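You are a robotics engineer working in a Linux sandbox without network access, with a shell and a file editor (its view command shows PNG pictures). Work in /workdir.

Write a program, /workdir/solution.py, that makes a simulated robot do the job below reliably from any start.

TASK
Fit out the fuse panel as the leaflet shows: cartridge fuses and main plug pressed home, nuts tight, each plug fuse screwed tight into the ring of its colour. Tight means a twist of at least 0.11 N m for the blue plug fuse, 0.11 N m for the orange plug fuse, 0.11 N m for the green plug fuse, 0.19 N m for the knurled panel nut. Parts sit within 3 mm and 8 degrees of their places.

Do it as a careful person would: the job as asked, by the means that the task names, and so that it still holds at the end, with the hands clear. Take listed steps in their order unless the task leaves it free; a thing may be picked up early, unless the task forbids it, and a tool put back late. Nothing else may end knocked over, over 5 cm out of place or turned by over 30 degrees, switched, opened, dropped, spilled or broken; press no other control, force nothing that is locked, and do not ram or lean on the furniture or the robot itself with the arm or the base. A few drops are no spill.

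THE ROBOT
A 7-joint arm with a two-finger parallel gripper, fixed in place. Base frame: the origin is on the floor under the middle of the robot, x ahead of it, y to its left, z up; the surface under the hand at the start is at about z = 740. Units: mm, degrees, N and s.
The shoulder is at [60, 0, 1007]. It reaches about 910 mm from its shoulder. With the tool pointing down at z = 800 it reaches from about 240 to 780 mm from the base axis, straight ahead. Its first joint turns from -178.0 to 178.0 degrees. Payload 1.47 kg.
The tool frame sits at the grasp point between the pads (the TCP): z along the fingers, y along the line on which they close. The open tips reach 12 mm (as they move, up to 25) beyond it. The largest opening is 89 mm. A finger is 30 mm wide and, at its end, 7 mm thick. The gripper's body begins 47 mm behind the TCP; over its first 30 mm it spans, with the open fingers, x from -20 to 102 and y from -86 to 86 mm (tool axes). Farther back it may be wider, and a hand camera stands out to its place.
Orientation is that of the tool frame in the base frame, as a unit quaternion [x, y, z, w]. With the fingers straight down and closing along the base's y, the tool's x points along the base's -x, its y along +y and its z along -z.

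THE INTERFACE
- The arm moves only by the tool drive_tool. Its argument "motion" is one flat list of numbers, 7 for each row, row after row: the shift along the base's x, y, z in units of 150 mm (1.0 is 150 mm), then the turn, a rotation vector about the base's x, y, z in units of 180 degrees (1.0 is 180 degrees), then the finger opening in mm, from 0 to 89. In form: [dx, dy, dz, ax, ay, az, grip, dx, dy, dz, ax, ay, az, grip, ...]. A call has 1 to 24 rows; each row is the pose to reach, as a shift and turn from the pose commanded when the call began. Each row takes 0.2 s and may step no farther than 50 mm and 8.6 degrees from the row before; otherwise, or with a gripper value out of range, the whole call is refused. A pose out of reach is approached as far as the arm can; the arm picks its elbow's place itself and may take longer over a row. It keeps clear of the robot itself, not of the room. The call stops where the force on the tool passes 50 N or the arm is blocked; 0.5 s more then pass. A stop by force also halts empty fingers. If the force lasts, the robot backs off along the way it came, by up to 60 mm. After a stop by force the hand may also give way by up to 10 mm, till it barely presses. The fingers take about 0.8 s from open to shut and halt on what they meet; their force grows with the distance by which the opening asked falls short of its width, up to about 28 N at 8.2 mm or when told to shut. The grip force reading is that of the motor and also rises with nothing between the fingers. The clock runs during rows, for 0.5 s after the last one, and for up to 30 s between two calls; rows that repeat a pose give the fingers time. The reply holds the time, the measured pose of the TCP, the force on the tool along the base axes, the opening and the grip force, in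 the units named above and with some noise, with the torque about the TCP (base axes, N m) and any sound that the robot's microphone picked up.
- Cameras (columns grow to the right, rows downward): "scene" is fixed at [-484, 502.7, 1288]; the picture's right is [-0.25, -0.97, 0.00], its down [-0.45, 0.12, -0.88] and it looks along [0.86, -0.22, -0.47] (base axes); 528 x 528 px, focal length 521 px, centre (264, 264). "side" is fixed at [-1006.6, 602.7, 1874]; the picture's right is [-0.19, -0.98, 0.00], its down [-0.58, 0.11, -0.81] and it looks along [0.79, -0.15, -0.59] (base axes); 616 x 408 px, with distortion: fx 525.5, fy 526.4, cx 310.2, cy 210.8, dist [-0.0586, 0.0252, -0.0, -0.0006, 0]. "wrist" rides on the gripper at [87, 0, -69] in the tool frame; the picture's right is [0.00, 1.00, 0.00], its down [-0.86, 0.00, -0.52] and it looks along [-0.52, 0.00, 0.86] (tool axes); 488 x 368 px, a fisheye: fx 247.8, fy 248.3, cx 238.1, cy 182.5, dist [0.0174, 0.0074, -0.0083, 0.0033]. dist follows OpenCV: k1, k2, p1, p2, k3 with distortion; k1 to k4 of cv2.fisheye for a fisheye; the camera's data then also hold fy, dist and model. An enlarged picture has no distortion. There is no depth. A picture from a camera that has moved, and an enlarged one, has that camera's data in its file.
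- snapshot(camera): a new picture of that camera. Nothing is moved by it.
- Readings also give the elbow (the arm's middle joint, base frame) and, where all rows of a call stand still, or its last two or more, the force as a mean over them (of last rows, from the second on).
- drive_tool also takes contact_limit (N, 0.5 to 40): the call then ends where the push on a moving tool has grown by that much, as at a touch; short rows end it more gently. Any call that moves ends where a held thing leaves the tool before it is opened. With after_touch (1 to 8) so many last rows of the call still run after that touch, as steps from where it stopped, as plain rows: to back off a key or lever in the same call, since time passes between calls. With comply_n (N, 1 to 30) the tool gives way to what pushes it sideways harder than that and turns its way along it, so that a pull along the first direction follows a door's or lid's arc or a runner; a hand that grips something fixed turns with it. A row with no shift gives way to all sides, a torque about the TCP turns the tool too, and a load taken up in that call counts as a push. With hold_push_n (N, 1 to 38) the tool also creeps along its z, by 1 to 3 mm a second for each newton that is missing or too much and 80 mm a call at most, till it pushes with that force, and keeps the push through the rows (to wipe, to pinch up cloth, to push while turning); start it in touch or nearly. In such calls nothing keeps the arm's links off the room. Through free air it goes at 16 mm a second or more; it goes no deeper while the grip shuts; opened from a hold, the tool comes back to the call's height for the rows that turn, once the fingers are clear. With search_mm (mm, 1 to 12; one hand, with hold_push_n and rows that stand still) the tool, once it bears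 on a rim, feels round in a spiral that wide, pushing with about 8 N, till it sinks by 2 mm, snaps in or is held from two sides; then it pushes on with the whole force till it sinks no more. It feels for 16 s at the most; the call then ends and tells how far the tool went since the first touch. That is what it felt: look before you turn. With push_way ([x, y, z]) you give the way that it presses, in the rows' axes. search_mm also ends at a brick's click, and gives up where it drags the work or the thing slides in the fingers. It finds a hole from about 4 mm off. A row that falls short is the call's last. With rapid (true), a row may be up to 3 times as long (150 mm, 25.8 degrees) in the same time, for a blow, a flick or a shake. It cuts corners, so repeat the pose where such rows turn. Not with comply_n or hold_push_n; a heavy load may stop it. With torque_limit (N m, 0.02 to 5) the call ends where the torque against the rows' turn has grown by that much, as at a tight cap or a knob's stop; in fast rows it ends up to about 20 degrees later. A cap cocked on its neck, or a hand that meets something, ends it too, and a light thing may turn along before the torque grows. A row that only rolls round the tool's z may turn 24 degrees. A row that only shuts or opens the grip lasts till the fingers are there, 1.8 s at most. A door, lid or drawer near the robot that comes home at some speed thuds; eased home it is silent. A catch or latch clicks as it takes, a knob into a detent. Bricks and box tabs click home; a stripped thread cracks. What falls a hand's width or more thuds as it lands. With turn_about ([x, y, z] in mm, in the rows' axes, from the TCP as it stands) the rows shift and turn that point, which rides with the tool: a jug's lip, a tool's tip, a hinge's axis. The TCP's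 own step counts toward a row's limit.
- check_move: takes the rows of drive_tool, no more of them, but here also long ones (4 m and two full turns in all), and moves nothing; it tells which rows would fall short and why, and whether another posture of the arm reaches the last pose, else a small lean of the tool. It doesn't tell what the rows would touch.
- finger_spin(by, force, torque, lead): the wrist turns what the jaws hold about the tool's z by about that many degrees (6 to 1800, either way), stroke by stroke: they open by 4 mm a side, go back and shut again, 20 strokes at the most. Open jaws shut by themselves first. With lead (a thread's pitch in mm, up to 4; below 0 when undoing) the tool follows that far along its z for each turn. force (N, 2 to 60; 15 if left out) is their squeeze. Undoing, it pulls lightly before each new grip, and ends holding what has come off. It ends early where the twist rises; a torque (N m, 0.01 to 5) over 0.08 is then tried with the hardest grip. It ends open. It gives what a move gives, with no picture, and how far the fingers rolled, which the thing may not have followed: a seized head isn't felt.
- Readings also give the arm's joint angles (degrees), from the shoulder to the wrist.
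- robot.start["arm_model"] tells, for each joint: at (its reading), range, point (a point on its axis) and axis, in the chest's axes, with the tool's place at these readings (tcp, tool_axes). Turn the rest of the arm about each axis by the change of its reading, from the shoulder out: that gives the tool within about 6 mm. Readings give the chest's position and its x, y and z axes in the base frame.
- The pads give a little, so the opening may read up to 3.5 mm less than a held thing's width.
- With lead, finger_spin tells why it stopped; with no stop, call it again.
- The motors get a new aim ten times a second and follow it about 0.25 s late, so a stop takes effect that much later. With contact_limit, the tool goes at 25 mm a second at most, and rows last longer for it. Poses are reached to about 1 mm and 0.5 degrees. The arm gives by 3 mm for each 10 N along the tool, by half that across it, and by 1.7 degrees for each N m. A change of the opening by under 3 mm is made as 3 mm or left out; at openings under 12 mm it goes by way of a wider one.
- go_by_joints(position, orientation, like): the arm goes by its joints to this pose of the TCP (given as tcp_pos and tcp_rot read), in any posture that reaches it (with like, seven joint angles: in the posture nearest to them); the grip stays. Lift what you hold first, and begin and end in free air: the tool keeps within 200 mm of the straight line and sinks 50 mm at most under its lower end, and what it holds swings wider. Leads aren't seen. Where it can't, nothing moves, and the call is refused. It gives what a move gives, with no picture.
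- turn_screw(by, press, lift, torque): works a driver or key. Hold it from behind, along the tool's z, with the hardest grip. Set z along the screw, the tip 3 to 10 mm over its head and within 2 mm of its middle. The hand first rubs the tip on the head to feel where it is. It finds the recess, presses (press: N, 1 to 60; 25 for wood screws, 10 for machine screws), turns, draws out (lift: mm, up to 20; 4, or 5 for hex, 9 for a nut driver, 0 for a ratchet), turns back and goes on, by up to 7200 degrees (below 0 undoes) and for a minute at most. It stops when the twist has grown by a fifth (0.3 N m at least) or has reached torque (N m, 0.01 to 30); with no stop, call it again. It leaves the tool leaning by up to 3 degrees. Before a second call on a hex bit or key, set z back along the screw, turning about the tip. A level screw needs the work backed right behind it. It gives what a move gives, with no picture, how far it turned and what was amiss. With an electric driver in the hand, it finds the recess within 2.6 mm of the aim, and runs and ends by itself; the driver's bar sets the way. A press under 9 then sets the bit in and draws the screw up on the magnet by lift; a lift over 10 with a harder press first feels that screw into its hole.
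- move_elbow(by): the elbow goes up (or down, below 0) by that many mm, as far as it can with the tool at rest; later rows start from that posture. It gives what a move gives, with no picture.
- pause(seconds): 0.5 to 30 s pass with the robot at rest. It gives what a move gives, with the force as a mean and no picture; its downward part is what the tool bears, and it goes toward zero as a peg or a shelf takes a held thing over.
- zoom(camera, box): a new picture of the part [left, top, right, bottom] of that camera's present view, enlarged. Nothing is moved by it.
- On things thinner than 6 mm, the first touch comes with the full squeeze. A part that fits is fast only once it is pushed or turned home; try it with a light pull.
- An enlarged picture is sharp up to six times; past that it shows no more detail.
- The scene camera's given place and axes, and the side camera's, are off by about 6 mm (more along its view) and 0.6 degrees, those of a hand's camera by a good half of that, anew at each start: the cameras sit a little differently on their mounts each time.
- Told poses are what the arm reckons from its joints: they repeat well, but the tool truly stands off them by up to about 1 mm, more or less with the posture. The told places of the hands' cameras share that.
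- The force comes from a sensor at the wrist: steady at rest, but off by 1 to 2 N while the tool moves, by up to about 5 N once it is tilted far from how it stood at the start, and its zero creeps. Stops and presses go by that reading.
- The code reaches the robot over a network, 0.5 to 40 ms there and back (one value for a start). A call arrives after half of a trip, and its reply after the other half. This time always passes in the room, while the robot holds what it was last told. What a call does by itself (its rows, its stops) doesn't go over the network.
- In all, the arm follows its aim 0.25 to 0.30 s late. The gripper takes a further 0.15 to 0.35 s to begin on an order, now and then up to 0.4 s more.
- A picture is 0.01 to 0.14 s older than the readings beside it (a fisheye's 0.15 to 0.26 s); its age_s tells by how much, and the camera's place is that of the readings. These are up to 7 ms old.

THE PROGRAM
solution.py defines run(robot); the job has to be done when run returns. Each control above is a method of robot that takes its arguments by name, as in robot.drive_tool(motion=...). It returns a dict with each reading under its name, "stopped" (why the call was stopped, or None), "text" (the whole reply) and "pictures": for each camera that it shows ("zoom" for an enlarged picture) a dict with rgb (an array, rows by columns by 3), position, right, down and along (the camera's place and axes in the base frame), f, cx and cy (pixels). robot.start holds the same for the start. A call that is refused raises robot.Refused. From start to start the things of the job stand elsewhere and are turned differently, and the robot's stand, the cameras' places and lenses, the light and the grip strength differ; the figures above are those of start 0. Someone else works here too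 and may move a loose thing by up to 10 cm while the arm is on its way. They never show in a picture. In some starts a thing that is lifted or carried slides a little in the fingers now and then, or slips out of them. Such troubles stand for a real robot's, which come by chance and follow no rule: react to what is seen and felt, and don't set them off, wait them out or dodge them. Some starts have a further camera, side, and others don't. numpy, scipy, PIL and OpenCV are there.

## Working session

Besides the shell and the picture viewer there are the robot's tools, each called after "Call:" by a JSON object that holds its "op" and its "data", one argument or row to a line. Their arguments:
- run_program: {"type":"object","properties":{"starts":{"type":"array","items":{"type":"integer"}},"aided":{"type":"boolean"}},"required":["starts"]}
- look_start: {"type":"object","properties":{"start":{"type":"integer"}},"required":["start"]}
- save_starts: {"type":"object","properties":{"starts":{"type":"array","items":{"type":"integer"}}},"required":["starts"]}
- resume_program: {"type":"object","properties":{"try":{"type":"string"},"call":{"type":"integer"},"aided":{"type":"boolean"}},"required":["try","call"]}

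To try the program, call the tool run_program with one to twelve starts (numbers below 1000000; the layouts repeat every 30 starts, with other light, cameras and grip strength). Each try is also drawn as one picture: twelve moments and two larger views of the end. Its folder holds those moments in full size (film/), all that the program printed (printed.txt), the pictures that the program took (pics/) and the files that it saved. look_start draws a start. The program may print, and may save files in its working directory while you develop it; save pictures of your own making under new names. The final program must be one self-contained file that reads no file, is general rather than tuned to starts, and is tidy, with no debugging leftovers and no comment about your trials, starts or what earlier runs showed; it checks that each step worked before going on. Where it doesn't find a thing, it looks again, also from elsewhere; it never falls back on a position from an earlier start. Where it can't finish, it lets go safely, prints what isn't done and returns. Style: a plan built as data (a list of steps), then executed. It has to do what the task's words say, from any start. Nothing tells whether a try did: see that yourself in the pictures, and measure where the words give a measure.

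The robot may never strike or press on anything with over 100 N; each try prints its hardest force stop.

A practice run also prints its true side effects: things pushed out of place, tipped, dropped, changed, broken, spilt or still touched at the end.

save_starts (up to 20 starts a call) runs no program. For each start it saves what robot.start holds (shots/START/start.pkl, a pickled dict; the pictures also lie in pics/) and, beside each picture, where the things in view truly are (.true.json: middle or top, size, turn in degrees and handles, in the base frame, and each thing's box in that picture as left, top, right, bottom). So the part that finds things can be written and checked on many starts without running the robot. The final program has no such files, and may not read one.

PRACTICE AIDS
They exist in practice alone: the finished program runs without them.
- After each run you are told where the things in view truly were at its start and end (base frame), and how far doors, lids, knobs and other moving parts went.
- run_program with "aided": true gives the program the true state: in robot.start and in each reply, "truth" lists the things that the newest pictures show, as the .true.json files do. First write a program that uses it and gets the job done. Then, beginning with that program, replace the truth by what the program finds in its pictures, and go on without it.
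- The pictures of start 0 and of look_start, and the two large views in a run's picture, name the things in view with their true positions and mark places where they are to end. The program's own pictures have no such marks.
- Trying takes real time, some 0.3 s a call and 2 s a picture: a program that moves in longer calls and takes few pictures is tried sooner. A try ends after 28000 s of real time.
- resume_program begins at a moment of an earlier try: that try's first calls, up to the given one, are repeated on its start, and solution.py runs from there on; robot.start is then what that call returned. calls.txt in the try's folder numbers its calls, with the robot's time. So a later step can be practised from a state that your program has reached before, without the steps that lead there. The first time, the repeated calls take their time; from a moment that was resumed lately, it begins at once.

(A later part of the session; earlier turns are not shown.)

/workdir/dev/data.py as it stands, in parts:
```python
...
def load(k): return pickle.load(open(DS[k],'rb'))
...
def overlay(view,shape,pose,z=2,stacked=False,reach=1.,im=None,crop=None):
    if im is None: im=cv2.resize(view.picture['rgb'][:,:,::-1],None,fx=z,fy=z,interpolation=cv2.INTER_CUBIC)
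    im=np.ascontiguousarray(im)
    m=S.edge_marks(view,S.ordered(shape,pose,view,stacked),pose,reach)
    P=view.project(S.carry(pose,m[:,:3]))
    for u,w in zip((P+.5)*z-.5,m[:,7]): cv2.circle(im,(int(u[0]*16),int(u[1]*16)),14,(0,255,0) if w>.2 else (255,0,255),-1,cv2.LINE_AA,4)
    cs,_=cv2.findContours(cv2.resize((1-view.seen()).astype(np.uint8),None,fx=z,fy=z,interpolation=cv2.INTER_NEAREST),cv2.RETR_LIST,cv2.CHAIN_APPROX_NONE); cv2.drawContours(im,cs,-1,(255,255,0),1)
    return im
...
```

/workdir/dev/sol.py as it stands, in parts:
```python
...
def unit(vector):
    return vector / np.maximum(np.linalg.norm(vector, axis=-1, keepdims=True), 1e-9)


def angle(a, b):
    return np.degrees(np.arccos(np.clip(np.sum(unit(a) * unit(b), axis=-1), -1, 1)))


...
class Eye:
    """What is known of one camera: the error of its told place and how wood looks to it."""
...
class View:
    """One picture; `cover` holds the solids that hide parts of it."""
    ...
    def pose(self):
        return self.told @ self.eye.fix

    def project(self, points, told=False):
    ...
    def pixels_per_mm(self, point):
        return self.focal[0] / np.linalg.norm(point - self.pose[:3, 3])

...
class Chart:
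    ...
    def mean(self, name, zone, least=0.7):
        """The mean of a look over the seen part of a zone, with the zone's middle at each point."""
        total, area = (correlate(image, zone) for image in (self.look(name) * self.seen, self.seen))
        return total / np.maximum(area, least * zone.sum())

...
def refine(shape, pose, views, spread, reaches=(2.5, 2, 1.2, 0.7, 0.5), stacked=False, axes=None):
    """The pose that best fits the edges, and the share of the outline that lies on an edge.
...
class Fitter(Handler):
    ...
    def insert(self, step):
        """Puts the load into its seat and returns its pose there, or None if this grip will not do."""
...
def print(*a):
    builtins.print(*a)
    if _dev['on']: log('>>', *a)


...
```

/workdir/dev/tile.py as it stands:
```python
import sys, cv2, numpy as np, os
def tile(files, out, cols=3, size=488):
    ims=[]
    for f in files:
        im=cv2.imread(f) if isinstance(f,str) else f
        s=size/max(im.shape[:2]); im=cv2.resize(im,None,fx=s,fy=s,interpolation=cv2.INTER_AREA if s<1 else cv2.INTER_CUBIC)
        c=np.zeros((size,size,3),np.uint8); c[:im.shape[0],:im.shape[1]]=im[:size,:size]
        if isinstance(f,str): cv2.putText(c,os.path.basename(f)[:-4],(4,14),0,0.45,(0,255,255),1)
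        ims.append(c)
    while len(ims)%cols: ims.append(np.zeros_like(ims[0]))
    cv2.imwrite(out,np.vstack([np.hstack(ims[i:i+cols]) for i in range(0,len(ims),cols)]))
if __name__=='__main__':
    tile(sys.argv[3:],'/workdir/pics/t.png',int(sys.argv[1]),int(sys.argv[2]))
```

```bash
cd /workdir && cat dev/data.py dev/sol.py; grep -l "m\[0-9\]\|/m\*\|m0" dev/*.py; ls -t dev/*.py | head -8; ls runs/*/m*.pkl | wc -l; cat dev/build.py; df -h /workdir | tail -1
```

```text
import pickle,glob,numpy as np
from scipy.spatial.transform import Rotation as Rot
fs=sorted(glob.glob('/workdir/runs/009*/data.pkl')+glob.glob('/workdir/runs/010*/data.pkl'),key=lambda f:int(f.split('start')[1].split('/')[0]))
DS={int(f.split('start')[1].split('/')[0]):f for f in fs}
def load(k): return pickle.load(open(DS[k],'rb'))
def th(D,name): return [t for t in D['truth'] if t['name']==name]
import cv2, sys, time
sys.path.insert(0,'/workdir/dev')
import sol as S
from tile import tile
np.set_printoptions(precision=2,suppress=True,linewidth=200)
def toolof(r): return S.frame(r['tcp_pos'],Rot.from_quat(r['tcp_rot']).as_matrix())
def mk(r,p,eye):
    T=toolof(r); return S.View(p,eye,[S.carry(T,s) for s in S.finger_solids(r['width'])+[S.PALM]])
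def truepose(t,z=None):
    c=np.array(t['centre'],float)
    if z is not None: c[2]=z
    return S.shift(*c)@S.spin(z=t.get('yaw',0))
def overlay(view,shape,pose,z=2,stacked=False,reach=1.,im=None,crop=None):
    if im is None: im=cv2.resize(view.picture['rgb'][:,:,::-1],None,fx=z,fy=z,interpolation=cv2.INTER_CUBIC)
    im=np.ascontiguousarray(im)
    m=S.edge_marks(view,S.ordered(shape,pose,view,stacked),pose,reach)
    P=view.project(S.carry(pose,m[:,:3]))
    for u,w in zip((P+.5)*z-.5,m[:,7]): cv2.circle(im,(int(u[0]*16),int(u[1]*16)),14,(0,255,0) if w>.2 else (255,0,255),-1,cv2.LINE_AA,4)
    cs,_=cv2.findContours(cv2.resize((1-view.seen()).astype(np.uint8),None,fx=z,fy=z,interpolation=cv2.INTER_NEAREST),cv2.RETR_LIST,cv2.CHAIN_APPROX_NONE); cv2.drawContours(im,cs,-1,(255,255,0),1)
    return im
import json
def loadpic(f):
    p=json.load(open(f.replace('.png','.json'))); p['rgb']=cv2.imread(f)[:,:,::-1].copy(); return p
def loadkeep(f):
    K=pickle.load(open(f,'rb')); eye=S.Eye(K['views'][0][0]); eye.fix=K['fix']; eye.wood=K['wood']
    return [S.View(p,eye,c) for p,c in K['views']],K
"""Fit out the fuse panel: cartridge fuses, cover, nuts, plug fuses, main plug.

Lengths are in mm and angles in degrees. A pose is a 4 x 4 matrix in the base frame.
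"""
import itertools
from contextlib import suppress
from dataclasses import dataclass, replace
from functools import cache, cached_property
from typing import Optional, Union

import cv2
import numpy as np
from scipy.ndimage import map_coordinates
from scipy.spatial.transform import Rotation
from scipy.stats import siegelslopes

BENCH = 740.0
UP = np.array([0.0, 0.0, 1.0])


class Trouble(Exception):
    """An attempt did not work out."""


# ---------------------------------------------------------------- geometry

def frame(at=(0, 0, 0), axes=None):
    pose = np.eye(4)
    pose[:3, 3] = at
    if axes is not None:
        pose[:3, :3] = axes
    return pose


def shift(x=0.0, y=0.0, z=0.0):
    return frame((x, y, z))


def spin(x=0.0, y=0.0, z=0.0):
    """The turn by this rotation vector."""
    return frame(axes=cv2.Rodrigues(np.radians([x, y, z]))[0])


def nudge(six):
    return shift(*six[:3]) @ spin(*six[3:])


def inverse(pose):
    return np.linalg.inv(pose)


def carry(pose, points):
    return np.asarray(points, float) @ pose[:3, :3].T + pose[:3, 3]


def turned(pose, turn):
    """The pose after a turn, given in base axes, about its own origin."""
    return frame(pose[:3, 3], turn[:3, :3] @ pose[:3, :3])


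def turn_between(old, new):
    return Rotation.from_matrix(new[:3, :3] @ old[:3, :3].T).as_rotvec(degrees=True)


def unit(vector):
    return vector / np.maximum(np.linalg.norm(vector, axis=-1, keepdims=True), 1e-9)


def angle(a, b):
    return np.degrees(np.arccos(np.clip(np.sum(unit(a) * unit(b), axis=-1), -1, 1)))


def swing(a, b):
    """The shortest turn that takes direction a to direction b."""
    return spin(*unit(np.cross(a, b)) * angle(a, b))


def bearing(vector):
    return np.degrees(np.arctan2(vector[1], vector[0]))


def wrap(degrees):
    return (degrees + 180) % 360 - 180


def apart(a, b):
    return np.linalg.norm(a[:3, 3] - b[:3, 3])


def ramp(value, low, high):
    return np.clip((value - low) / (high - low), 0, 1)


DOWN = spin(x=180)


# ---------------------------------------------------------------- shapes
# A shape is a list of convex pieces (look, corner points), painted in this order.

def lathe(*profile, at=(0, 0), sides=32):
    """A body of revolution through these (radius, height) pairs."""
    turn = np.arange(sides) * 2 * np.pi / sides
    return np.vstack([np.c_[at[0] + r * np.cos(turn), at[1] + r * np.sin(turn), np.full(sides, z)]
                      for r, z in profile])


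def slab(xs, ys, zs, corner=0.0):
    """A box between these bounds, its upright edges rounded by `corner`."""
    if not corner:
        return np.array(list(itertools.product(xs, ys, zs)), float)
    centres = itertools.product((xs[0] + corner, xs[1] - corner), (ys[0] + corner, ys[1] - corner))
    return np.vstack([lathe(*[(corner, z) for z in zs], at=c, sides=12) for c in centres])


def scatter(solid, spacing):
    """Points all over a convex solid, about this far apart."""
    corners = solid[np.unique(np.round(solid / spacing * 1.5), axis=0, return_index=True)[1]]
    shares = np.linspace(0, 1, int(np.ptp(solid, axis=0).max() / spacing * 1.5) + 2)[:, None, None, None]
    points = np.vstack([corners, (corners + shares * (corners[:, None] - corners)).reshape(-1, 3)])
    kept = np.unique(np.round(points / spacing), axis=0, return_index=True)[1]
    return np.vstack([corners, points[kept[kept >= len(corners)]]])


def moved(shape, pose, plain=False):
    return [(None if plain else look, carry(pose, points)) for look, points in shape]


def standing_on(look, shape, margin):
    """The shape with a rim of its surroundings."""
    points = np.vstack([points for _, points in shape])
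    low, high = points.min(0) - margin, points.max(0) + margin
    return [(look, slab((low[0], high[0]), (low[1], high[1]), (0,)))] + shape


SOCKETS = [(35, 32), (90, 32), (35, -32), (90, -32)]
STUDS = [(-137, 0), (137, 0)]
CLIPS = [(-96.6, 26.1), (-96.6, -26.1)]
MAIN_SOCKET = (-45, 0)
RIM, SOCKET_TOP, COVER_TOP, STUD_TOP = 34.0, 36.0, 37.0, 45.5

PANEL_CASE = [
    ('grey', slab((-151.7, 151.7), (-65.8, 65.8), (0, RIM), 6)),
    ('dark', slab((-149.5, 149.5), (-63.2, 63.2), (RIM - 0.3,), 3)),
    ('light', slab((11, 114.2), (-57.9, 57.9), (4, 15))),
    *[('copper', carry(shift(x, y) @ spin(z=turn), np.vstack([slab((14, 29), (-10.1, 10.1), (10, 15)),
                                                              slab((17, 29), (-10.1, 10.1), (25.5,))])))
      for x, y in CLIPS for turn in (0, 180)],
    *[(None, lathe((18.7, 15), (18.7, SOCKET_TOP), at=at)) for at in SOCKETS],
    (None, lathe((22, 10), (22, SOCKET_TOP), at=MAIN_SOCKET)),
]
PANEL_TOPS = [
    *[piece for at in SOCKETS for piece in (('light', lathe((18.9, SOCKET_TOP), at=at)),
                                            ('dark', lathe((13.4, SOCKET_TOP - 1), at=at)))],
    (None, lathe((22, SOCKET_TOP), at=MAIN_SOCKET)),
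    *[('dark', lathe((3.1, SOCKET_TOP + 0.6), at=(MAIN_SOCKET[0], y))) for y in (-11, 11)],
    *[(None, lathe((6, RIM), (3, STUD_TOP), at=at)) for at in STUDS],
]
PANEL = PANEL_CASE + PANEL_TOPS
PANEL_SOLIDS = [
    slab((-152, 152), (-66, 66), (0, 10)),
    *[slab((-152, 152), (63 * side, 66 * side), (0, RIM)) for side in (-1, 1)],
    *[slab((149 * side, 152 * side), (-66, 66), (0, RIM)) for side in (-1, 1)],
    *[points for _, points in PANEL[2:]],
]

COVER_PLATE = [
    ('grey', slab((-152.1, 152.1), (-66.1, 66.1), (0, 3), 6)),
    ('light', slab((-130.3, -73.3), (20, 56.2), (3,))),
    *[piece for at in SOCKETS for piece in (('ring', lathe((25.9, 3), at=at)), (None, lathe((21.5, 3), at=at)))],
    (None, lathe((23.5, 3), at=MAIN_SOCKET)),
]
HANDLE_X = -3.5
COVER_HANDLE = [('black', slab((HANDLE_X - 4.8, HANDLE_X + 4.8), (-21.5, 21.5), (3, 22.5)))]
COVER = COVER_PLATE + COVER_HANDLE

CARTRIDGE = [
    ('brass', lathe((6.6, -25.3), (7, -24.7), (7, -13.3))),
    ('red', lathe((6.6, -13.3), (6.6, 13.3))),
    ('brass', lathe((7, 13.3), (7, 24.7), (6.6, 25.3))),
]
NUT = [
    ('dark', lathe((3.3, -7.3))),
    ('steel', lathe((7.5, -7.3), (7.5, -2.3))),
    ('steel', lathe((12.2, -2.3), (12.2, 6), (11.6, 7.3))),
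    ('polish', lathe((11.7, 7.2))),
    ('dark', lathe((3.35, 6.4))),
]
MAIN_PLUG = [
    *[('copper', lathe((2, -22), (3, -21), (3, -7), at=(x, 0), sides=12)) for x in (-11, 11)],
    ('black', lathe((21.5, -7), (21.5, 1.3), (20, 2.8))),
    ('red', np.vstack([slab((-18.8, 18.8), (-5.9, 5.9), (2.8, 20.5), 2),
                       slab((-17.3, 17.3), (-4.4, 4.4), (22.2,), 1)])),
]


def plug_fuse(colour):
    return [('brass', lathe((7, -18), (13, -12), (13, 3.8))),
            (colour, lathe((16.3, 3.8), (16.3, 16.5), (15.1, 18))),
            ('label', lathe((9.6, 18.3)))]


BOARD = [
    ('pine', slab((-58, 58), (-125, 125), (0, 8))),
    (None, slab((-31, 31), (61, 121), (0, 24))),
    *[('dark', lathe((3.5, 24), at=(0, y))) for y in (80, 102)],
    *[(None, slab(xs, (y - 10, y + 10), (0, 14))) for y in (18.5, -29) for xs in ((-24, -15), (15, 24))],
]
BOARD_SIGN = [(None, slab((-50, 50), (-70, 60), (0,))),
              *[piece for y in (18.5, -29) for piece in moved(CARTRIDGE, shift(0, y, 21) @ spin(y=90))]]
BLOCK = [
    ('pine', slab((-58, 58), (-62, 62), (0, 22))),
    *[('dark', lathe((13.5, 22), at=at)) for at in itertools.product((-30, 30), (-32, 32))],
]
CARTON = [('navy', slab((-42.5, 42.5), (-20, 20), (0, 19))), ('light', slab((-37, 37), (-14, 14), (19,)))]
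LEAFLET = [('label', np.vstack([slab((-210, 210), (0,), (0,)), slab((-210, 210), (134,), (265,))]))]
LEAFLET_FOOT = [('grey', slab((-207, 207), (0, 16), (0,))), ('wood', slab((-230, 230), (-18, -2), (0,)))]
LEAFLET_BODY = np.vstack([LEAFLET[0][1], slab((-210, 210), (193,), (0,))])
LEAFLET_SOLIDS = [slab((-212, 212), (y - 2, 195), (2 * y + 10,)) for y in range(0, 135, 5)]


def tip_reach(opening):
    """How far the fingertips stand beyond the TCP."""
    return np.sqrt(55 ** 2 - (opening / 2 - 9.03) ** 2) - 30.04


def finger_solids(opening):
    inner, tip = opening / 2, tip_reach(opening)
    knee_y, knee_z = 55 + 0.35 * opening, -45 - 0.28 * opening
    pad = np.vstack([slab((-15, 15), (inner, inner + 7), (tip,)),
                     slab((-15, 15), (inner, inner + 11), (tip - 38,))])
    link = np.vstack([slab((-13, 13), (inner + 2, inner + 18), (tip - 40,)),
                      slab((-13, 13), (knee_y,), (knee_z - 8, knee_z + 8)),
                      slab((-13, 13), (15,), (-70,))])
    return [solid * (1, side, 1) for solid in (pad, link) for side in (-1, 1)]


PALM = np.vstack([slab((-23, 23), (-51, 51), (-47,)), slab((-27, 27), (-51, 51), (-75,))])
HAND_SOLIDS = [
    np.vstack([slab((-23, 23), (-51, 51), (-47,)), slab((-37, 37), (-51, 51), (-152,))]),
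    slab((-57, -34), (-18, 18), (-122, -83)),
    slab((30, 110), (-14, 14), (-102, -64)),
    slab((-50, 50), (-52, 52), (-300, -170)),
]


@cache
def hand_cloud(opening):
    """Points on the two pads, and on the rest of the hand."""
    fingers = finger_solids(opening)
    return (np.vstack([scatter(solid, 6) for solid in fingers[:2]]),
            np.vstack([scatter(solid, 22) for solid in fingers[2:] + HAND_SOLIDS]))


# ---------------------------------------------------------------- vision
# A look rates each pixel from 0 to 1 by its log colour, taken relative to the bench's wood:
# u is red over green, v is blue over green, l is brightness.

def plainness(u, v):
    return ramp(v - u, 0.2, 0.36) * ramp(v - u, 0.95, 0.75) * ramp(u + v, -0.45, -0.25)


LOOKS = {
    'blue': lambda u, v, l: ramp(v - u, 0.8, 1.05),
    'green': lambda u, v, l: ramp(-u - v / 2, 0.4, 0.6) * ramp(v, 0.3, 0.1),
    'orange': lambda u, v, l: ramp(u, 0.15, 0.27) * ramp(v, -0.2, -0.35),
    'red': lambda u, v, l: ramp(u, 0.22, 0.4) * ramp(v, -0.22, -0.08),
    'copper': lambda u, v, l: ramp(u, 0.12, 0.25) * ramp(v, 0.05, -0.08),
    'brass': lambda u, v, l: ramp(v + 1.3 * u, -0.18, -0.35) * ramp(np.abs(u), 0.33, 0.2),
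    'grey': lambda u, v, l: plainness(u, v),
    'steel': lambda u, v, l: plainness(u, v) * ramp(l, -0.55, -0.15),
    'polish': lambda u, v, l: plainness(u, v) * ramp(l, -0.35, 0.15),
    'black': lambda u, v, l: ramp(v - u - l / 4, 0.2, 0.36) * ramp(l, -0.05, -0.4),
    'label': lambda u, v, l: ramp(v - u, 0.1, 0.25) * ramp(v - u, 0.95, 0.75) * ramp(u, -0.6, -0.45),
    'light': lambda u, v, l: ramp(v - u, 0.1, 0.25) * ramp(l, 0.1, 0.45),
    'dark': lambda u, v, l: ramp(l, 0.1, -0.35),
    'wood': lambda u, v, l: ramp(np.abs(v - u + 0.05), 0.4, 0.25) * ramp(np.abs(v + 1.3 * u), 0.3, 0.2),
    'pine': lambda u, v, l: ramp(v - u, 0.25, 0.1) * ramp(l, -0.25, 0.15),
    'navy': lambda u, v, l: ramp(v - u, 0.6, 0.85),
    'foreign': lambda *colour: 1 - np.maximum(LOOKS['wood'](*colour), LOOKS['pine'](*colour)),
    'ruddy': lambda u, v, l: ramp(u, 0.12, 0.25) * ramp(v + u, -0.1, 0.05),
    'shine': lambda u, v, l: plainness(u, v) * ramp(l - v + u, -0.8, 0.8),
    'pale': lambda u, v, l: ramp(l + v - u, -1, 2),
    'ring': lambda *colour: np.max([LOOKS[name](*colour) for name in COLOURS], axis=0),
}
COLOURS = ('blue', 'orange', 'green')
SHADES = {'light': 1, 'dark': -1}
FAINT = {'steel': 0.6, 'polish': 1.0, 'pine': 0.5, 'black': 0.3}


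def log_colour(rgb):
    return np.log(np.asarray(rgb, np.float32) + 6)


class Eye:
    """What is known of one camera: the error of its told place and how wood looks to it."""

    def __init__(self, picture):
        self.fix = np.eye(4)
        self.learn_wood(picture['rgb'].reshape(-1, 3))

    def learn_wood(self, pixels):
        colour = log_colour(pixels)
        self.wood = log_colour((100, 72, 46))
        for radius in (0.2, 0.15, 0.12):
            off = colour - self.wood
            woody = (np.hypot(off[:, 0] - off[:, 1], off[:, 2] - off[:, 1]) < radius) & (np.abs(off[:, 1]) < 0.6)
            if woody.any():
                self.wood = np.median(colour[woody], axis=0)


class View:
    """One picture; `cover` holds the solids that hide parts of it."""

    def __init__(self, picture, eye, cover=()):
        self.picture, self.eye, self.cover = picture, eye, list(cover)
        self.size = picture['rgb'].shape[:2]
        self.focal = np.array([picture['f'], picture.get('fy', picture['f'])])
        self.centre = np.array([picture['cx'], picture['cy']]) - 0.5
        self.fisheye = picture.get('model') == 'fisheye'
        axes = np.array([picture['right'], picture['down'], picture['along']]).T
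        self.told = frame(picture['position'], Rotation.from_matrix(axes).as_matrix())
        self.smooth = cv2.GaussianBlur(picture['rgb'].astype(np.float32), (0, 0), 0.8)
        self.maps = {}

    @property
    def pose(self):
        return self.told @ self.eye.fix

    def project(self, points, told=False):
        local = carry(inverse(self.told if told else self.pose), points)
        flat, depth = local[..., :2], local[..., 2:]
        if not self.fisheye:
            return flat / np.maximum(depth, 1.0) * self.focal + self.centre
        off = np.arctan2(np.linalg.norm(flat, axis=-1, keepdims=True), depth)
< truncated lines 367-1727 >
... @ grip.tool
        _, rolls, lean, _ = posture(tools)
        return tools[np.argmin(np.abs(rolls - roll) + 1000 * ((lean > 3) | (np.abs(rolls) > self.STROKE_END)))], grip.width

    def press(self, step):
        """Presses a part home with the shut fingertips, which also tell how deep it sits."""
        arm = self.arm
        tool, _ = self.upright_tool(step, arm.stance[5])
        crown = carry(self.bench.panel @ step.seat, step.kind.points)[:, 2].max()
        tool[2, 3] = crown + tip_reach(0)
        self.travel(within_reach(shift(z=26) @ tool), rest=0)
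        arm.fingers(0)
        arm.reach(shift(z=14) @ tool, 6, contact_limit=4)
        unloaded, snaps = arm.force, arm.snaps
        arm.reach(shift(z=-4) @ tool, 1.5, contact_limit=4)
        for force in (step.fasten.force, step.fasten.force + 10):
            height = arm.bear(force, unloaded)[2, 3] - tool[2, 3]
            log('  pressed', force, 'height', height, 'snaps', arm.snaps - snaps)  #DEV
            if arm.snaps > snaps:
                break
        self.withdraw()
        if not -3.5 < height < (3.5 if arm.snaps > snaps else 2.2):
            raise Trouble(f'the {step.kind.name} is not pressed home')

    def turn(self, held, degrees, stride, pitch=0.0, **limits):
        """Turns the gripped part clockwise about its own axis; returns how far the hand went."""
        arm, before, joint = self.arm, self.arm.pose, self.arm.joints[6]
        count = max(1, int(np.ceil(abs(degrees) / stride)))
        arm.drive([arm.aim @ held @ shift(z=-pitch * turn / 360) @ spin(z=-turn) @ inverse(held)
                   for turn in np.arange(1, count + 1) * degrees / count], **limits)
        rolled = arm.joints[6] - joint
        return rolled + wrap(-turn_between(before, arm.pose)[2] - rolled)

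    def regrip(self, held, centred, width, readings):
        """Takes a new, square hold, with the wrist turned back. Returns the twist read with the fingers open."""
        arm = self.arm
        arm.fingers(width + self.RELEASE)
        if held is not centred:
            part = arm.pose @ held
            arm.reach(frame(part[:3, 3], (swing(part[:3, 2], UP) @ arm.pose @ DOWN)[:3, :3]) @ inverse(centred), 2)
        self.turn(centred, -30 * ((arm.joints[6] + self.STROKE_END + 2) // 30), 24)
        zero = arm.mean_twist(readings)
        arm.fingers(0)
        if not -3.5 < arm.width - width < 2.5:
            raise Trouble('the part is no longer between the fingers')
        return zero

    def tighten(self, held, torque, zero):
        """Turns on in small steps while the part resists. True once it has borne more than the torque."""
        twists = []
        while len(twists) < 6 or (len(twists) < 34 and max(twists) > 0.08):
            self.turn(held, 3, 3)
            twists.append(self.arm.twist - zero)
            log('    twist', twists[-1], self.arm.joints[6], self.arm.force, self.arm.pose[2, 3])  #DEV
            if sum(twists[-3:]) / 3 > torque + 0.06:
                return True
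        # The pads slip over the corners of the head before that: judge by the peaks.
        return np.mean(sorted(twists)[-3:]) > torque + 0.03

    def screw(self, step, pose):
        """Turns a part down its thread, stroke by stroke, until it is tight."""
        arm, kind, thread = self.arm, step.kind, step.fasten
        seat = self.bench.panel @ step.seat
        tool, width = self.upright_tool(step, -self.STROKE_END)
        held = centred = shift(z=(inverse(tool) @ seat)[2, 3]) @ DOWN
        left = pose[2, 3] - seat[2, 3]
        if self.load and posture(arm.pose)[2] < 7 and apart(self.load.held, centred) < 3:
            held, self.load = self.load.held, None
        else:
            if self.load:
                self.let_go()
            tool = shift(z=left) @ tool
            arm.fingers(width + self.RELEASE)
            self.travel(within_reach(shift(z=35) @ tool), rest=0)
            self.close_on(tool, width)
        for _ in range(20):
            room, free = self.STROKE_END - arm.joints[6], (left - 1.5) / thread.pitch * 360
            degrees, stride = (min(room, free), 18 if held is centred else 8) if free > 20 else (room, 7)
            went = self.turn(held, degrees, stride, thread.pitch, torque_limit=0.1)
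            left -= went * thread.pitch / 360
            log('  stroke', went, 'left', left, 'z', arm.pose[2, 3], arm.force, 'twist', arm.twist, arm.width, arm.reply['grasp_force'], arm.reply['stopped'])  #DEV
            snug = bool(arm.reply['stopped']) or arm.twist > 0.14
            if left < -3.5 or not (snug or went > degrees - 20):
                break
            if snug or degrees > room - 30:
                zero, held = self.regrip(held, centred, width, 6 if snug else 1), centred
            if snug and self.tighten(held, thread.torque, zero):
                self.let_go()
                return
        raise Trouble(f'the {kind.name} does not get tight')

    def inspect(self, step):
        """The pose of the part on or near the step's seat, or None. It is measured against the panel."""
        bench, kind = self.bench, step.kind
        seat = bench.panel @ step.seat
        if kind is PANEL_COVER:
            pose, views = self.examine_cover(seat)
            if pose is None:
                return None
            panel = bench.follow_panel(views, PANEL_CASE[:1] + moved(COVER_PLATE[:1], step.seat, True) + PANEL_TOPS)
        else:
            shown = [(look, points) for look, points in kind.shape
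                     if seat[2, 3] < BENCH + RIM or carry(seat, points)[:, 2].max() > BENCH + COVER_TOP + 3]
            first = self.look_at(seat[:3, 3] + 8 * UP, kind.radius + 18)
            views = [first, self.look_at(seat[:3, 3] + 8 * UP, kind.radius + 18, first)]
            wide = self.camera.snapshot()
            wide.cover.append(carry(shift(z=3) @ seat, kind.points))
            panel = bench.follow_panel([wide])
            pose, quality = measure(kind, shown, [bench.panel @ step.seat], views, 9, (3, 3, 4, 6, 6, 6))
            log('inspect', quality, report(self, kind, pose))  #DEV
            if quality < 0.4:
                return None
        return kind.tidy(pose if panel is None else bench.panel @ inverse(panel) @ pose)

    def sits(self, step, pose, highest):
        if pose is None:
            return False
        aside, above, askew = step.kind.miss(pose, self.bench.panel @ step.seat)
        log('  sits', aside, above, askew)  #DEV
        return aside < 2.5 and -3 < above < highest and askew < (2 if step.kind is PANEL_COVER else 7)

    def ring_colour(self, step):
        """The colour of the ring round a socket."""
        middle = self.bench.panel @ shift(*step.seat[:2, 3], COVER_TOP)
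        ring = carry(middle, lathe((23.7, 0)))
        views = []
        for _ in range(2):
            views.append(self.look_at(middle[:3, 3], 45, *views))
            shares = {colour: sample(views[-1].look(colour), views[-1].project(ring)).mean() for colour in COLOURS}
            second, best = sorted(shares, key=shares.get)[-2:]
            log('ring', shares)  #DEV
            if shares[best] > shares[second] + 0.25:
                return best
        raise Trouble('the colour of the ring is not clear')

    def attempt(self, step, again):
        bench, kind = self.bench, step.kind
        pose = self.inspect(step) if again else None
        if not self.sits(step, pose, kind.inside if step.fasten else self.HOME):
            pose = self.bring(step, pose)
        if isinstance(step.fasten, Screw):
            self.screw(step, pose)
        elif self.load:
            self.let_go()
        if isinstance(step.fasten, Press):
            self.press(step)
        bench.fitted[step.title] = (kind, step.seat)
        try:
            pose = self.inspect(step)
        finally:
            del bench.fitted[step.title]
        if not self.sits(step, pose, self.HOME):
            raise Trouble(f'the {kind.name} does not sit right')
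        bench.forget(pose[:3, 3])
        bench.fitted[step.title] = (kind, inverse(bench.panel) @ pose)
        if kind is PANEL_COVER:
            bench.cover = None

    def carry_out(self, step):
        """Does one step; after a mishap it frees the hand, looks round again and tries anew."""
        for number in range(self.ATTEMPTS):
            try:
                log('=====', step.title, number)  #DEV
                if number:
                    self.free_hand()
                if self.bench is None:
                    self.begin()
                if number or not self.surveys:
                    self.survey()
                if step.kind is None:
                    step = replace(step, kind=PLUG_FUSES[self.ring_colour(step)])
                self.attempt(step, number > 0)
                return True
            except Trouble as trouble:
                print(f'{step.title}: {trouble}')
        return False

    def finish(self):
        """Lets go of anything held and takes the hand well clear of the work."""
        try:
            self.free_hand()
            if self.bench is not None:
                self.travel(self.hub())
        except Trouble as trouble:
            print(f'while clearing the hand: {trouble}')


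# ---------------------------------------------------------------- the job

PLAN = [
    *[Step(f'cartridge fuse {number}', CARTRIDGE_FUSE, shift(*at, 23) @ spin(y=90), Press(force=15))
      for number, at in enumerate(CLIPS, 1)],
    Step('cover', PANEL_COVER, shift(z=RIM)),
    *[Step(f'nut {number}', PANEL_NUT, shift(*at, 44.3), Screw(pitch=1.0, torque=0.19))
      for number, at in enumerate(STUDS, 1)],
    *[Step(f'plug fuse {number}', None, shift(*at, 35), Screw(pitch=3.6, torque=0.11))
      for number, at in enumerate(SOCKETS, 1)],
    Step('main plug', PLUG, shift(*MAIN_SOCKET, 45) @ spin(z=90), Press(force=22)),
]


def run(robot):
    fitter = Fitter(robot)
    remaining = list(PLAN)
    remaining = prepare(fitter, remaining)  #DEV
    while remaining and fitter.carry_out(remaining[0]):
        print(f'done: {remaining.pop(0).title}')
    fitter.finish()
    if remaining:
        print('not done: ' + ', '.join(step.title for step in remaining))


# ---------------------------------------------------------------- development only
import builtins, pickle, time, os
np.set_printoptions(precision=2, suppress=True, linewidth=200)
_dev = dict(log=None, trace=None, arm=None, n=0, t0=time.time(), truth={}, on=False)


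def log(*a):
    s = ' '.join(f'{v:.2f}' if isinstance(v, (float, np.floating)) else str(v) for v in a)
    if not _dev['on']:
        if _dev.get('say'): builtins.print(s)
        return
    t = _dev['arm'].reply['t']
    for f in (_dev['log'], _dev['trace']): builtins.print(f'{t:.0f}/{time.time() - _dev["t0"]:.0f}', s, file=f, flush=True)


def print(*a):
    builtins.print(*a)
    if _dev['on']: log('>>', *a)


def six(pose):
    return np.r_[pose[:3, 3], turn_between(np.eye(4), pose)]


def trace(arm, rows, last, limits):
    if not _dev['on']: return
    r = arm.reply; known = ('t', 'tcp_pos', 'tcp_rot', 'contact_force', 'moment', 'width', 'grasp_force', 'joint angles', 'elbow', 'chest position', 'chest axes', "joints allow a turn about the tool's z of")
    extra = [l for l in r['text'].split('\n') if l.split(':')[0] not in known and not l.startswith('truth')]
    builtins.print('   ', r['t'], len(rows), limits or '', 'p', arm.pose[:3, 3], 'lag', last[:3, 3] - arm.pose[:3, 3], 'F', r['contact_force'], 'Mz', r['moment'][2], 'w', r['width'], 'q', np.round(r['joint angles']).astype(int), extra, file=_dev['trace'], flush=True)
    odd = [l for l in extra if not l.startswith(('mean force', 'stops so far')) and 'as much as was asked' not in l]
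    if odd: log('      !', odd)


def draw(tag, views, shape, pose, stacked=False):
    if not _dev['on']: return
    ims = []
    for view in views[:5]:
        z = 2 if view.fisheye else 1
        im = np.ascontiguousarray(cv2.resize(view.picture['rgb'][:, :, ::-1], None, fx=z, fy=z, interpolation=cv2.INTER_CUBIC))
        m = edge_marks(view, ordered(shape, pose, view, stacked), pose, 0.7)
        for u, w in zip((view.project(carry(pose, m[:, :3])) + .5) * z - .5, m[:, 7]): cv2.circle(im, (int(u[0] * 16), int(u[1] * 16)), 14, (0, 255, 0) if w > .2 else (255, 0, 255), -1, cv2.LINE_AA, 4)
        ims.append(im)
    h = max(i.shape[0] for i in ims); _dev['n'] += 1
    cv2.imwrite(f'd{_dev["n"]:03d}_{_dev["arm"].reply["t"]:.0f}_{tag.split()[-1]}.jpg', np.hstack([np.pad(i, ((0, h - i.shape[0]), (0, 0), (0, 0))) for i in ims]), [1, 85])


def keep(tag, views, bench, *more):
    if not _dev['on']: return
    _dev['n'] += 1
    pickle.dump(dict(views=[(v.picture, v.cover) for v in views], fix=views[0].eye.fix, wood=views[0].eye.wood, panel=bench.panel, fitted={k: (v[0].name, v[1]) for k, v in bench.fitted.items()}, more=more), open(f'k{_dev["n"]:03d}_{tag}.pkl', 'wb'))


def keep_measure(kind, shape, guesses, views, limit, spread, axes):
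    if not _dev['on']: return
    vs = [({**v.picture, 'rgb': cv2.imencode('.png', v.picture['rgb'])[1]}, v.cover) for v in views]
    pickle.dump(dict(kind=kind.name, shape=shape, guesses=guesses, views=vs, limit=limit, spread=spread, axes=axes, fix=views[0].eye.fix, wood=views[0].eye.wood, truth=_dev['truth']), open(f'm{_dev["n"] + 1:03d}.pkl', 'wb'))


def report(handler, kind, pose):
    s = f'at {carry(inverse(handler.bench.panel), pose[:3, 3]).round(1)} tilt {angle(pose[:3, 2], UP):.1f}'
    name = {'nut': 'knurled panel nut', 'cover': 'panel cover'}.get(kind.name, kind.name)
    c = carry(pose, (0, 0, 11.3)) if kind is PANEL_COVER else pose[:3, 3]
    T = [t for t in _dev['truth'] if t['name'] == name]
    if T:
        t = min(T, key=lambda t: np.linalg.norm(c - t['centre'])); s += f' err {(c - t["centre"]).round(1)} t{t.get("tilt")}'
    return s


def prepare(fitter, steps):
    _dev.update(on=True, log=open('log.txt', 'w'), trace=open('trace.txt', 'w'), arm=fitter.arm, t0=time.time())
    call = fitter.arm.call

    def spy(control, **kw):
        r = call(control, **kw)
        if 'truth' in r and r.get('pictures'): _dev['truth'] = r['truth']
        if control in ('zoom', 'snapshot'):
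            p = list(r['pictures'].values())[0]; a = fitter.arm
            builtins.print('    pic', control, 'cam-reading', np.array(p['position']) - (a.pose @ fitter.camera.mount)[:3, 3], file=_dev['trace'], flush=True)
        return r
    fitter.arm.call = spy
    return steps
dev/sol.py
dev/t4.py
dev/mock.py
dev/t3.py
dev/t2.py
dev/t1.py
dev/data.py
dev/ed.py
352
import sys,glob,re
final='--final' in sys.argv
out=''
for f in sorted(glob.glob('/workdir/src/*.py')):
    if final and f.endswith('_dev.py'): continue
    for l in open(f):
        if '#DEV' in l and final: continue
        out+=l
open('/workdir/solution.py','w').write(out); open('/workdir/dev/sol.py','w').write(out)
/dev/vda        252G  2.6G   79G   4% /
```

```bash
cd /workdir && cat > dev/mlib.py <<'E'
from data import *
NAME={'nut':'knurled panel nut','cover':'panel cover'}
KINDS={k.name:k for k in S.KINDS+[S.PANEL_COVER]}
def loadm(f):
    M=pickle.load(open(f,'rb'))
    pics=[({**p,'rgb':cv2.imdecode(p['rgb'],1)},c) for p,c in M['views']]
    eye=S.Eye(pics[0][0]); eye.fix=M['fix']; eye.wood=M['wood']
    M['views']=[S.View(p,eye,c) for p,c in pics]; M['K']=KINDS[M['kind']]; M['f']=f
    M['ctx']='hand' if M['axes'] is not None else 'hover' if M['spread'][2]==0.25 else 'inspect' if M['limit']==9 else 'examine'
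    T=[t for t in M['truth'] if t['name']==NAME.get(M['kind'],M['kind'])]
    g=M['guesses'][0][:3,3]
    M['true']=min(T,key=lambda t:np.linalg.norm(g-t['centre'])) if T else None
    if M['true'] and np.linalg.norm(g-M['true']['centre'])>30: M['true']=None
    return M
def cases(kind,ctx=None,runs='*'):
    for f in sorted(glob.glob(f'/workdir/runs/{runs}/m*.pkl')):
        M=pickle.load(open(f,'rb'))
        if kind not in M['kind']: continue
        M=loadm(f)
        if ctx is None or M['ctx'] in ctx: yield M
def short(M): return M['f'].split('runs/')[1].replace('_start','_').replace('.pkl','')
E
cat > /tmp/a.py <<'E'
import sys; sys.path.insert(0,'/workdir/dev')
from mlib import *
Ms=[M for M in cases('plug fuse',['hand']) if M['true']]
print(len(Ms)); print(Ms[0]['true'])
ims=[]
for M in Ms:
    v=M['views'][0]; g=M['guesses'][0]
    va=S.angle(v.pose[:3,3]-g[:3,3],g[:3,2])
    print(short(M),M['kind'][:5],'view angle %.0f'%va,len(M['guesses']),end=' | ')
E
python3 /tmp/a.py
```

```text
31
{'name': 'blue plug fuse', 'centre': [510.0, 418.0, 818.0], 'size': [33.0, 33.0, 36.0], 'yaw': 114.0, 'tilt': 0, 'foot_top_z': [800.0, 837.0]}
013_0/m044 blue  view angle 59 1 | 013_0/m045 blue  view angle 59 9 | 013_0/m053 orang view angle 51 1 | 013_0/m061 green view angle 31 1 | 013_0/m069 blue  view angle 41 1 | 013_10/m044 blue  view angle 50 1 | 013_10/m052 orang view angle 50 1 | 013_10/m060 green view angle 22 1 | 013_10/m068 blue  view angle 41 1 | 013_6/m044 blue  view angle 40 1 | 013_6/m058 orang view angle 49 1 | 013_6/m066 green view angle 40 1 | 013_6/m074 blue  view angle 40 1 | 013_7/m049 blue  view angle 41 1 | 013_7/m057 orang view angle 13 1 | 013_7/m067 green view angle 131 1 | 013_7/m073 green view angle 79 1 | 013_7/m074 green view angle 79 9 | 013_7/m077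 green view angle 79 1 | 013_7/m078 green view angle 79 9 | 013_7/m081 green view angle 84 1 | 013_7/m082 green view angle 84 9 | 013_7/m085 green view angle 79 1 | 013_7/m086 green view angle 79 9 | 013_7/m094 green view angle 41 1 | 013_7/m102 blue  view angle 41 1 | 013_9/m045 blue  view angle 41 1 | 013_9/m046 blue  view angle 41 9 | 013_9/m054 orang view angle 40 1 | 013_9/m062 green view angle 40 1 | 013_9/m070 blue  view angle 40 1 | 
```

```bash
cd /workdir && cat > /tmp/a.py <<'E'
import sys; sys.path.insert(0,'/workdir/dev')
from mlib import *
ims=[]
for n in ['013_start7/m073','013_start7/m067','013_start0/m044','013_start7/m057']:
    M=loadm(f'/workdir/runs/{n}.pkl'); v=M['views'][0]; g=M['guesses'][0].copy(); g[:3,3]=M['true']['centre']
    pose,fit=S.refine(M['K'].shape,g,M['views'],(.4,.4,.4,3,3,3),stacked=True)
    print(n,fit,pose[:3,3]-g[:3,3],S.angle(pose[:3,2],S.UP),M['true']['tilt'],v.size,v.pixels_per_mm(g[:3,3]))
    im=overlay(v,M['K'].shape,pose,z=3,stacked=True,reach=.7)
    c=((v.project(pose[:3,3])+.5)*3).astype(int); r=int(27*v.pixels_per_mm(g[:3,3])*3)
    im=np.pad(im,((r,r),(r,r),(0,0)))[c[1]:c[1]+2*r,c[0]:c[0]+2*r]
    im=(255*(im/255)**.7).astype(np.uint8)
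    ims.append(cv2.resize(im,(650,650),interpolation=cv2.INTER_AREA))
cv2.imwrite('/workdir/pics/t.png',np.vstack([np.hstack(ims[:2]),np.hstack(ims[2:])]))
E
python3 /tmp/a.py
```

```text
013_start7/m073 0.3701923076923077 [0.05 0.   1.12] 1.353309790973317 4 (488, 488) 5.98153927976218
013_start7/m067 0.765625 [ 0.4  -0.44  0.02] 78.0245000575423 82 (488, 488) 5.810426078178226
013_start0/m044 0.562753036437247 [0.04 0.25 0.65] 0.7674943865917823 0 (488, 488) 6.043989151502208
013_start7/m057 0.6919431279620853 [0.22 0.04 0.04] 0.5745294320918777 1 (488, 488) 5.926615564249864
```

View /workdir/pics/t.png

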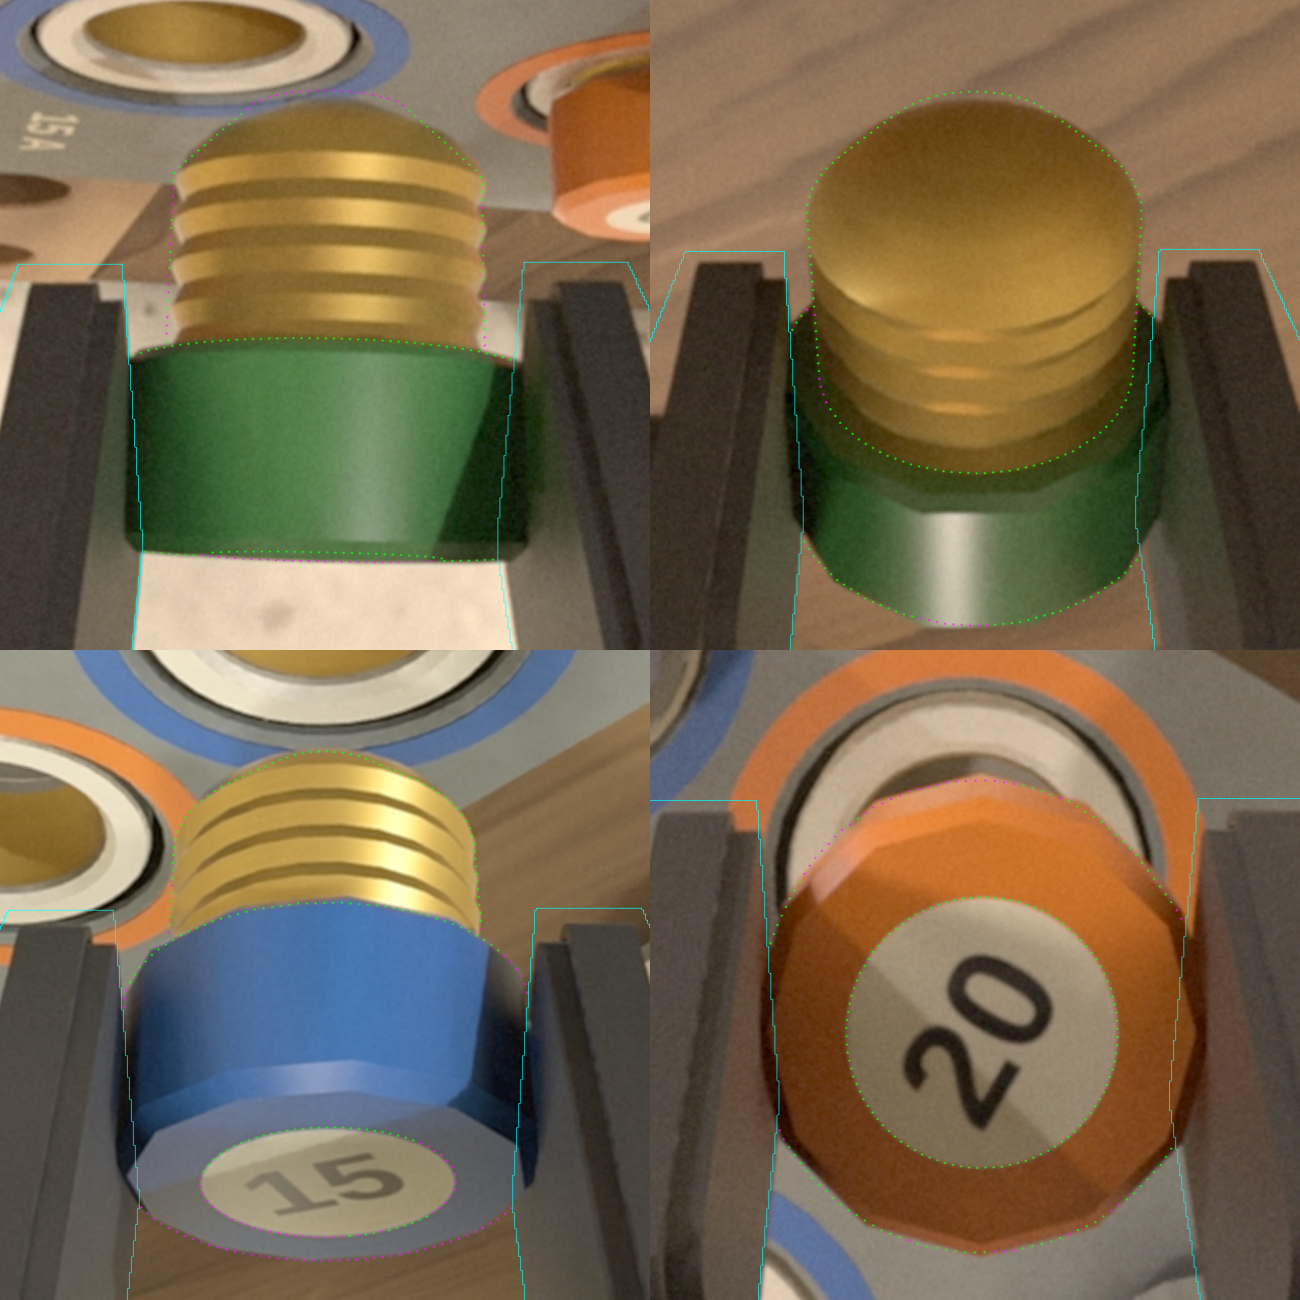

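```bash
cd /workdir && cat > /tmp/a.py <<'E'
import sys; sys.path.insert(0,'/workdir/dev')
from mlib import *
L=S.lathe
Ms=[M for M in cases('plug fuse',['hand','examine']) if M['true'] and (M['ctx']=='hand' and len(M['guesses'])==1 or M['true']['tilt']>20 and len(M['views'])==2)]
print(len(Ms))
def shp(c,rb=13,tip=((7,-18),),zc=-12,zh=3.8,rh=16.3,rl=9.6): return [('brass',L(*tip,(rb,zc),(rb,zh))),(c,L((rh,zh),(rh,16.5),(rh-1.2,18))),('label',L((rl,18.3)))]
for kw in [{},dict(rb=12.7),dict(rb=12.7,tip=((4.5,-18),)),dict(rb=12.7,tip=((4.5,-18),(9.5,-15))),dict(rb=12.7,tip=((4.5,-18),(9.5,-15)),zc=-11.3),dict(rb=12.7,tip=((3,-18),(9,-15)),zc=-11.3,zh=4.2),dict(rb=12.5,tip=((4.5,-18),(9.5,-15)),zc=-11.5,zh=4.2),dict(rb=12.7,tip=((4.5,-18),(9.5,-15)),zc=-11.5,zh=4.2,rh=16.5)]:
    R=[]
    for M in Ms:
        c=M['kind'].split()[0]; g=M['guesses'][0].copy(); g[:3,3]=M['true']['centre']; v=M['views'][0]
        pose,fit=S.refine(shp(c,**kw),g,M['views'],(5,1,5,3,15,4) if M['axes'] is not None else (5,5,5,12,12,12),(3,2.5,2,1.2,.7,.5),True,M['axes'])
        ray=S.unit(g[:3,3]-v.pose[:3,3]); e=pose[:3,3]-g[:3,3]
        R.append((S.angle(-ray,g[:3,2]),fit,e@ray,np.linalg.norm(e-ray*(e@ray)),S.angle(pose[:3,2],S.UP)-M['true']['tilt'],M['ctx']=='hand'))
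    R=np.array(R); print(kw)
    for nm,sel in (('top',(R[:,0]<55)&(R[:,5]>0)),('side',(R[:,0]>=55)&(R[:,5]>0)),('tipped',R[:,5]==0)):
        r=R[sel]; print('    %s n%d fit %.2f depth %.1f sd %.1f lat %.1f tilt %.1f'%(nm,len(r),r[:,1].mean(),r[:,2].mean(),r[:,2].std(),r[:,3].mean(),np.abs(r[:,4]).mean()),end=';')
    print()
E
time python3 /tmp/a.py
```

```text
29
{}
    top n19 fit 0.83 depth 0.2 sd 0.6 lat 0.6 tilt 0.3;    side n6 fit 0.51 depth 1.4 sd 3.2 lat 1.4 tilt 4.0;    tipped n4 fit 0.58 depth -1.0 sd 0.1 lat 0.9 tilt 2.7;
{'rb': 12.7}
    top n19 fit 0.85 depth -0.4 sd 0.7 lat 0.6 tilt 0.5;    side n6 fit 0.52 depth 0.1 sd 3.3 lat 1.4 tilt 3.3;    tipped n4 fit 0.58 depth -1.2 sd 0.3 lat 0.9 tilt 2.6;
{'rb': 12.7, 'tip': ((4.5, -18),)}
    top n19 fit 0.85 depth -0.4 sd 0.7 lat 0.6 tilt 0.5;    side n6 fit 0.53 depth -1.8 sd 2.2 lat 1.2 tilt 3.0;    tipped n4 fit 0.59 depth -1.3 sd 0.3 lat 0.9 tilt 2.4;
{'rb': 12.7, 'tip': ((4.5, -18), (9.5, -15))}
    top n19 fit 0.85 depth -0.4 sd 0.7 lat 0.6 tilt 0.5;    side n6 fit 0.55 depth -2.2 sd 1.8 lat 1.2 tilt 3.0;    tipped n4 fit 0.61 depth -1.3 sd 0.3 lat 0.9 tilt 2.3;
{'rb': 12.7, 'tip': ((4.5, -18), (9.5, -15)), 'zc': -11.3}
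    top n19 fit 0.82 depth -1.0 sd 0.7 lat 0.7 tilt 0.9;    side n6 fit 0.55 depth -3.2 sd 1.9 lat 1.1 tilt 2.5;    tipped n4 fit 0.61 depth -1.2 sd 0.3 lat 0.9 tilt 2.4;
{'rb': 12.7, 'tip': ((3, -18), (9, -15)), 'zc': -11.3, 'zh': 4.2}
    top n19 fit 0.84 depth -1.2 sd 0.8 lat 0.7 tilt 0.9;    side n6 fit 0.54 depth -3.5 sd 1.8 lat 1.1 tilt 3.4;    tipped n4 fit 0.55 depth -1.4 sd 0.6 lat 1.2 tilt 2.4;
{'rb': 12.5, 'tip': ((4.5, -18), (9.5, -15)), 'zc': -11.5, 'zh': 4.2}
    top n19 fit 0.84 depth -1.4 sd 0.9 lat 0.7 tilt 1.0;    side n6 fit 0.54 depth -2.7 sd 2.2 lat 1.1 tilt 3.5;    tipped n4 fit 0.57 depth -1.2 sd 0.4 lat 0.9 tilt 3.3;
{'rb': 12.7, 'tip': ((4.5, -18), (9.5, -15)), 'zc': -11.5, 'zh': 4.2, 'rh': 16.5}
    top n19 fit 0.82 depth -0.7 sd 0.8 lat 0.7 tilt 0.9;    side n6 fit 0.52 depth -2.1 sd 2.2 lat 1.1 tilt 3.5;    tipped n4 fit 0.55 depth -1.2 sd 0.3 lat 1.0 tilt 3.1;
real	0m11.697s
user	0m11.240s
sys	0m0.648s
```

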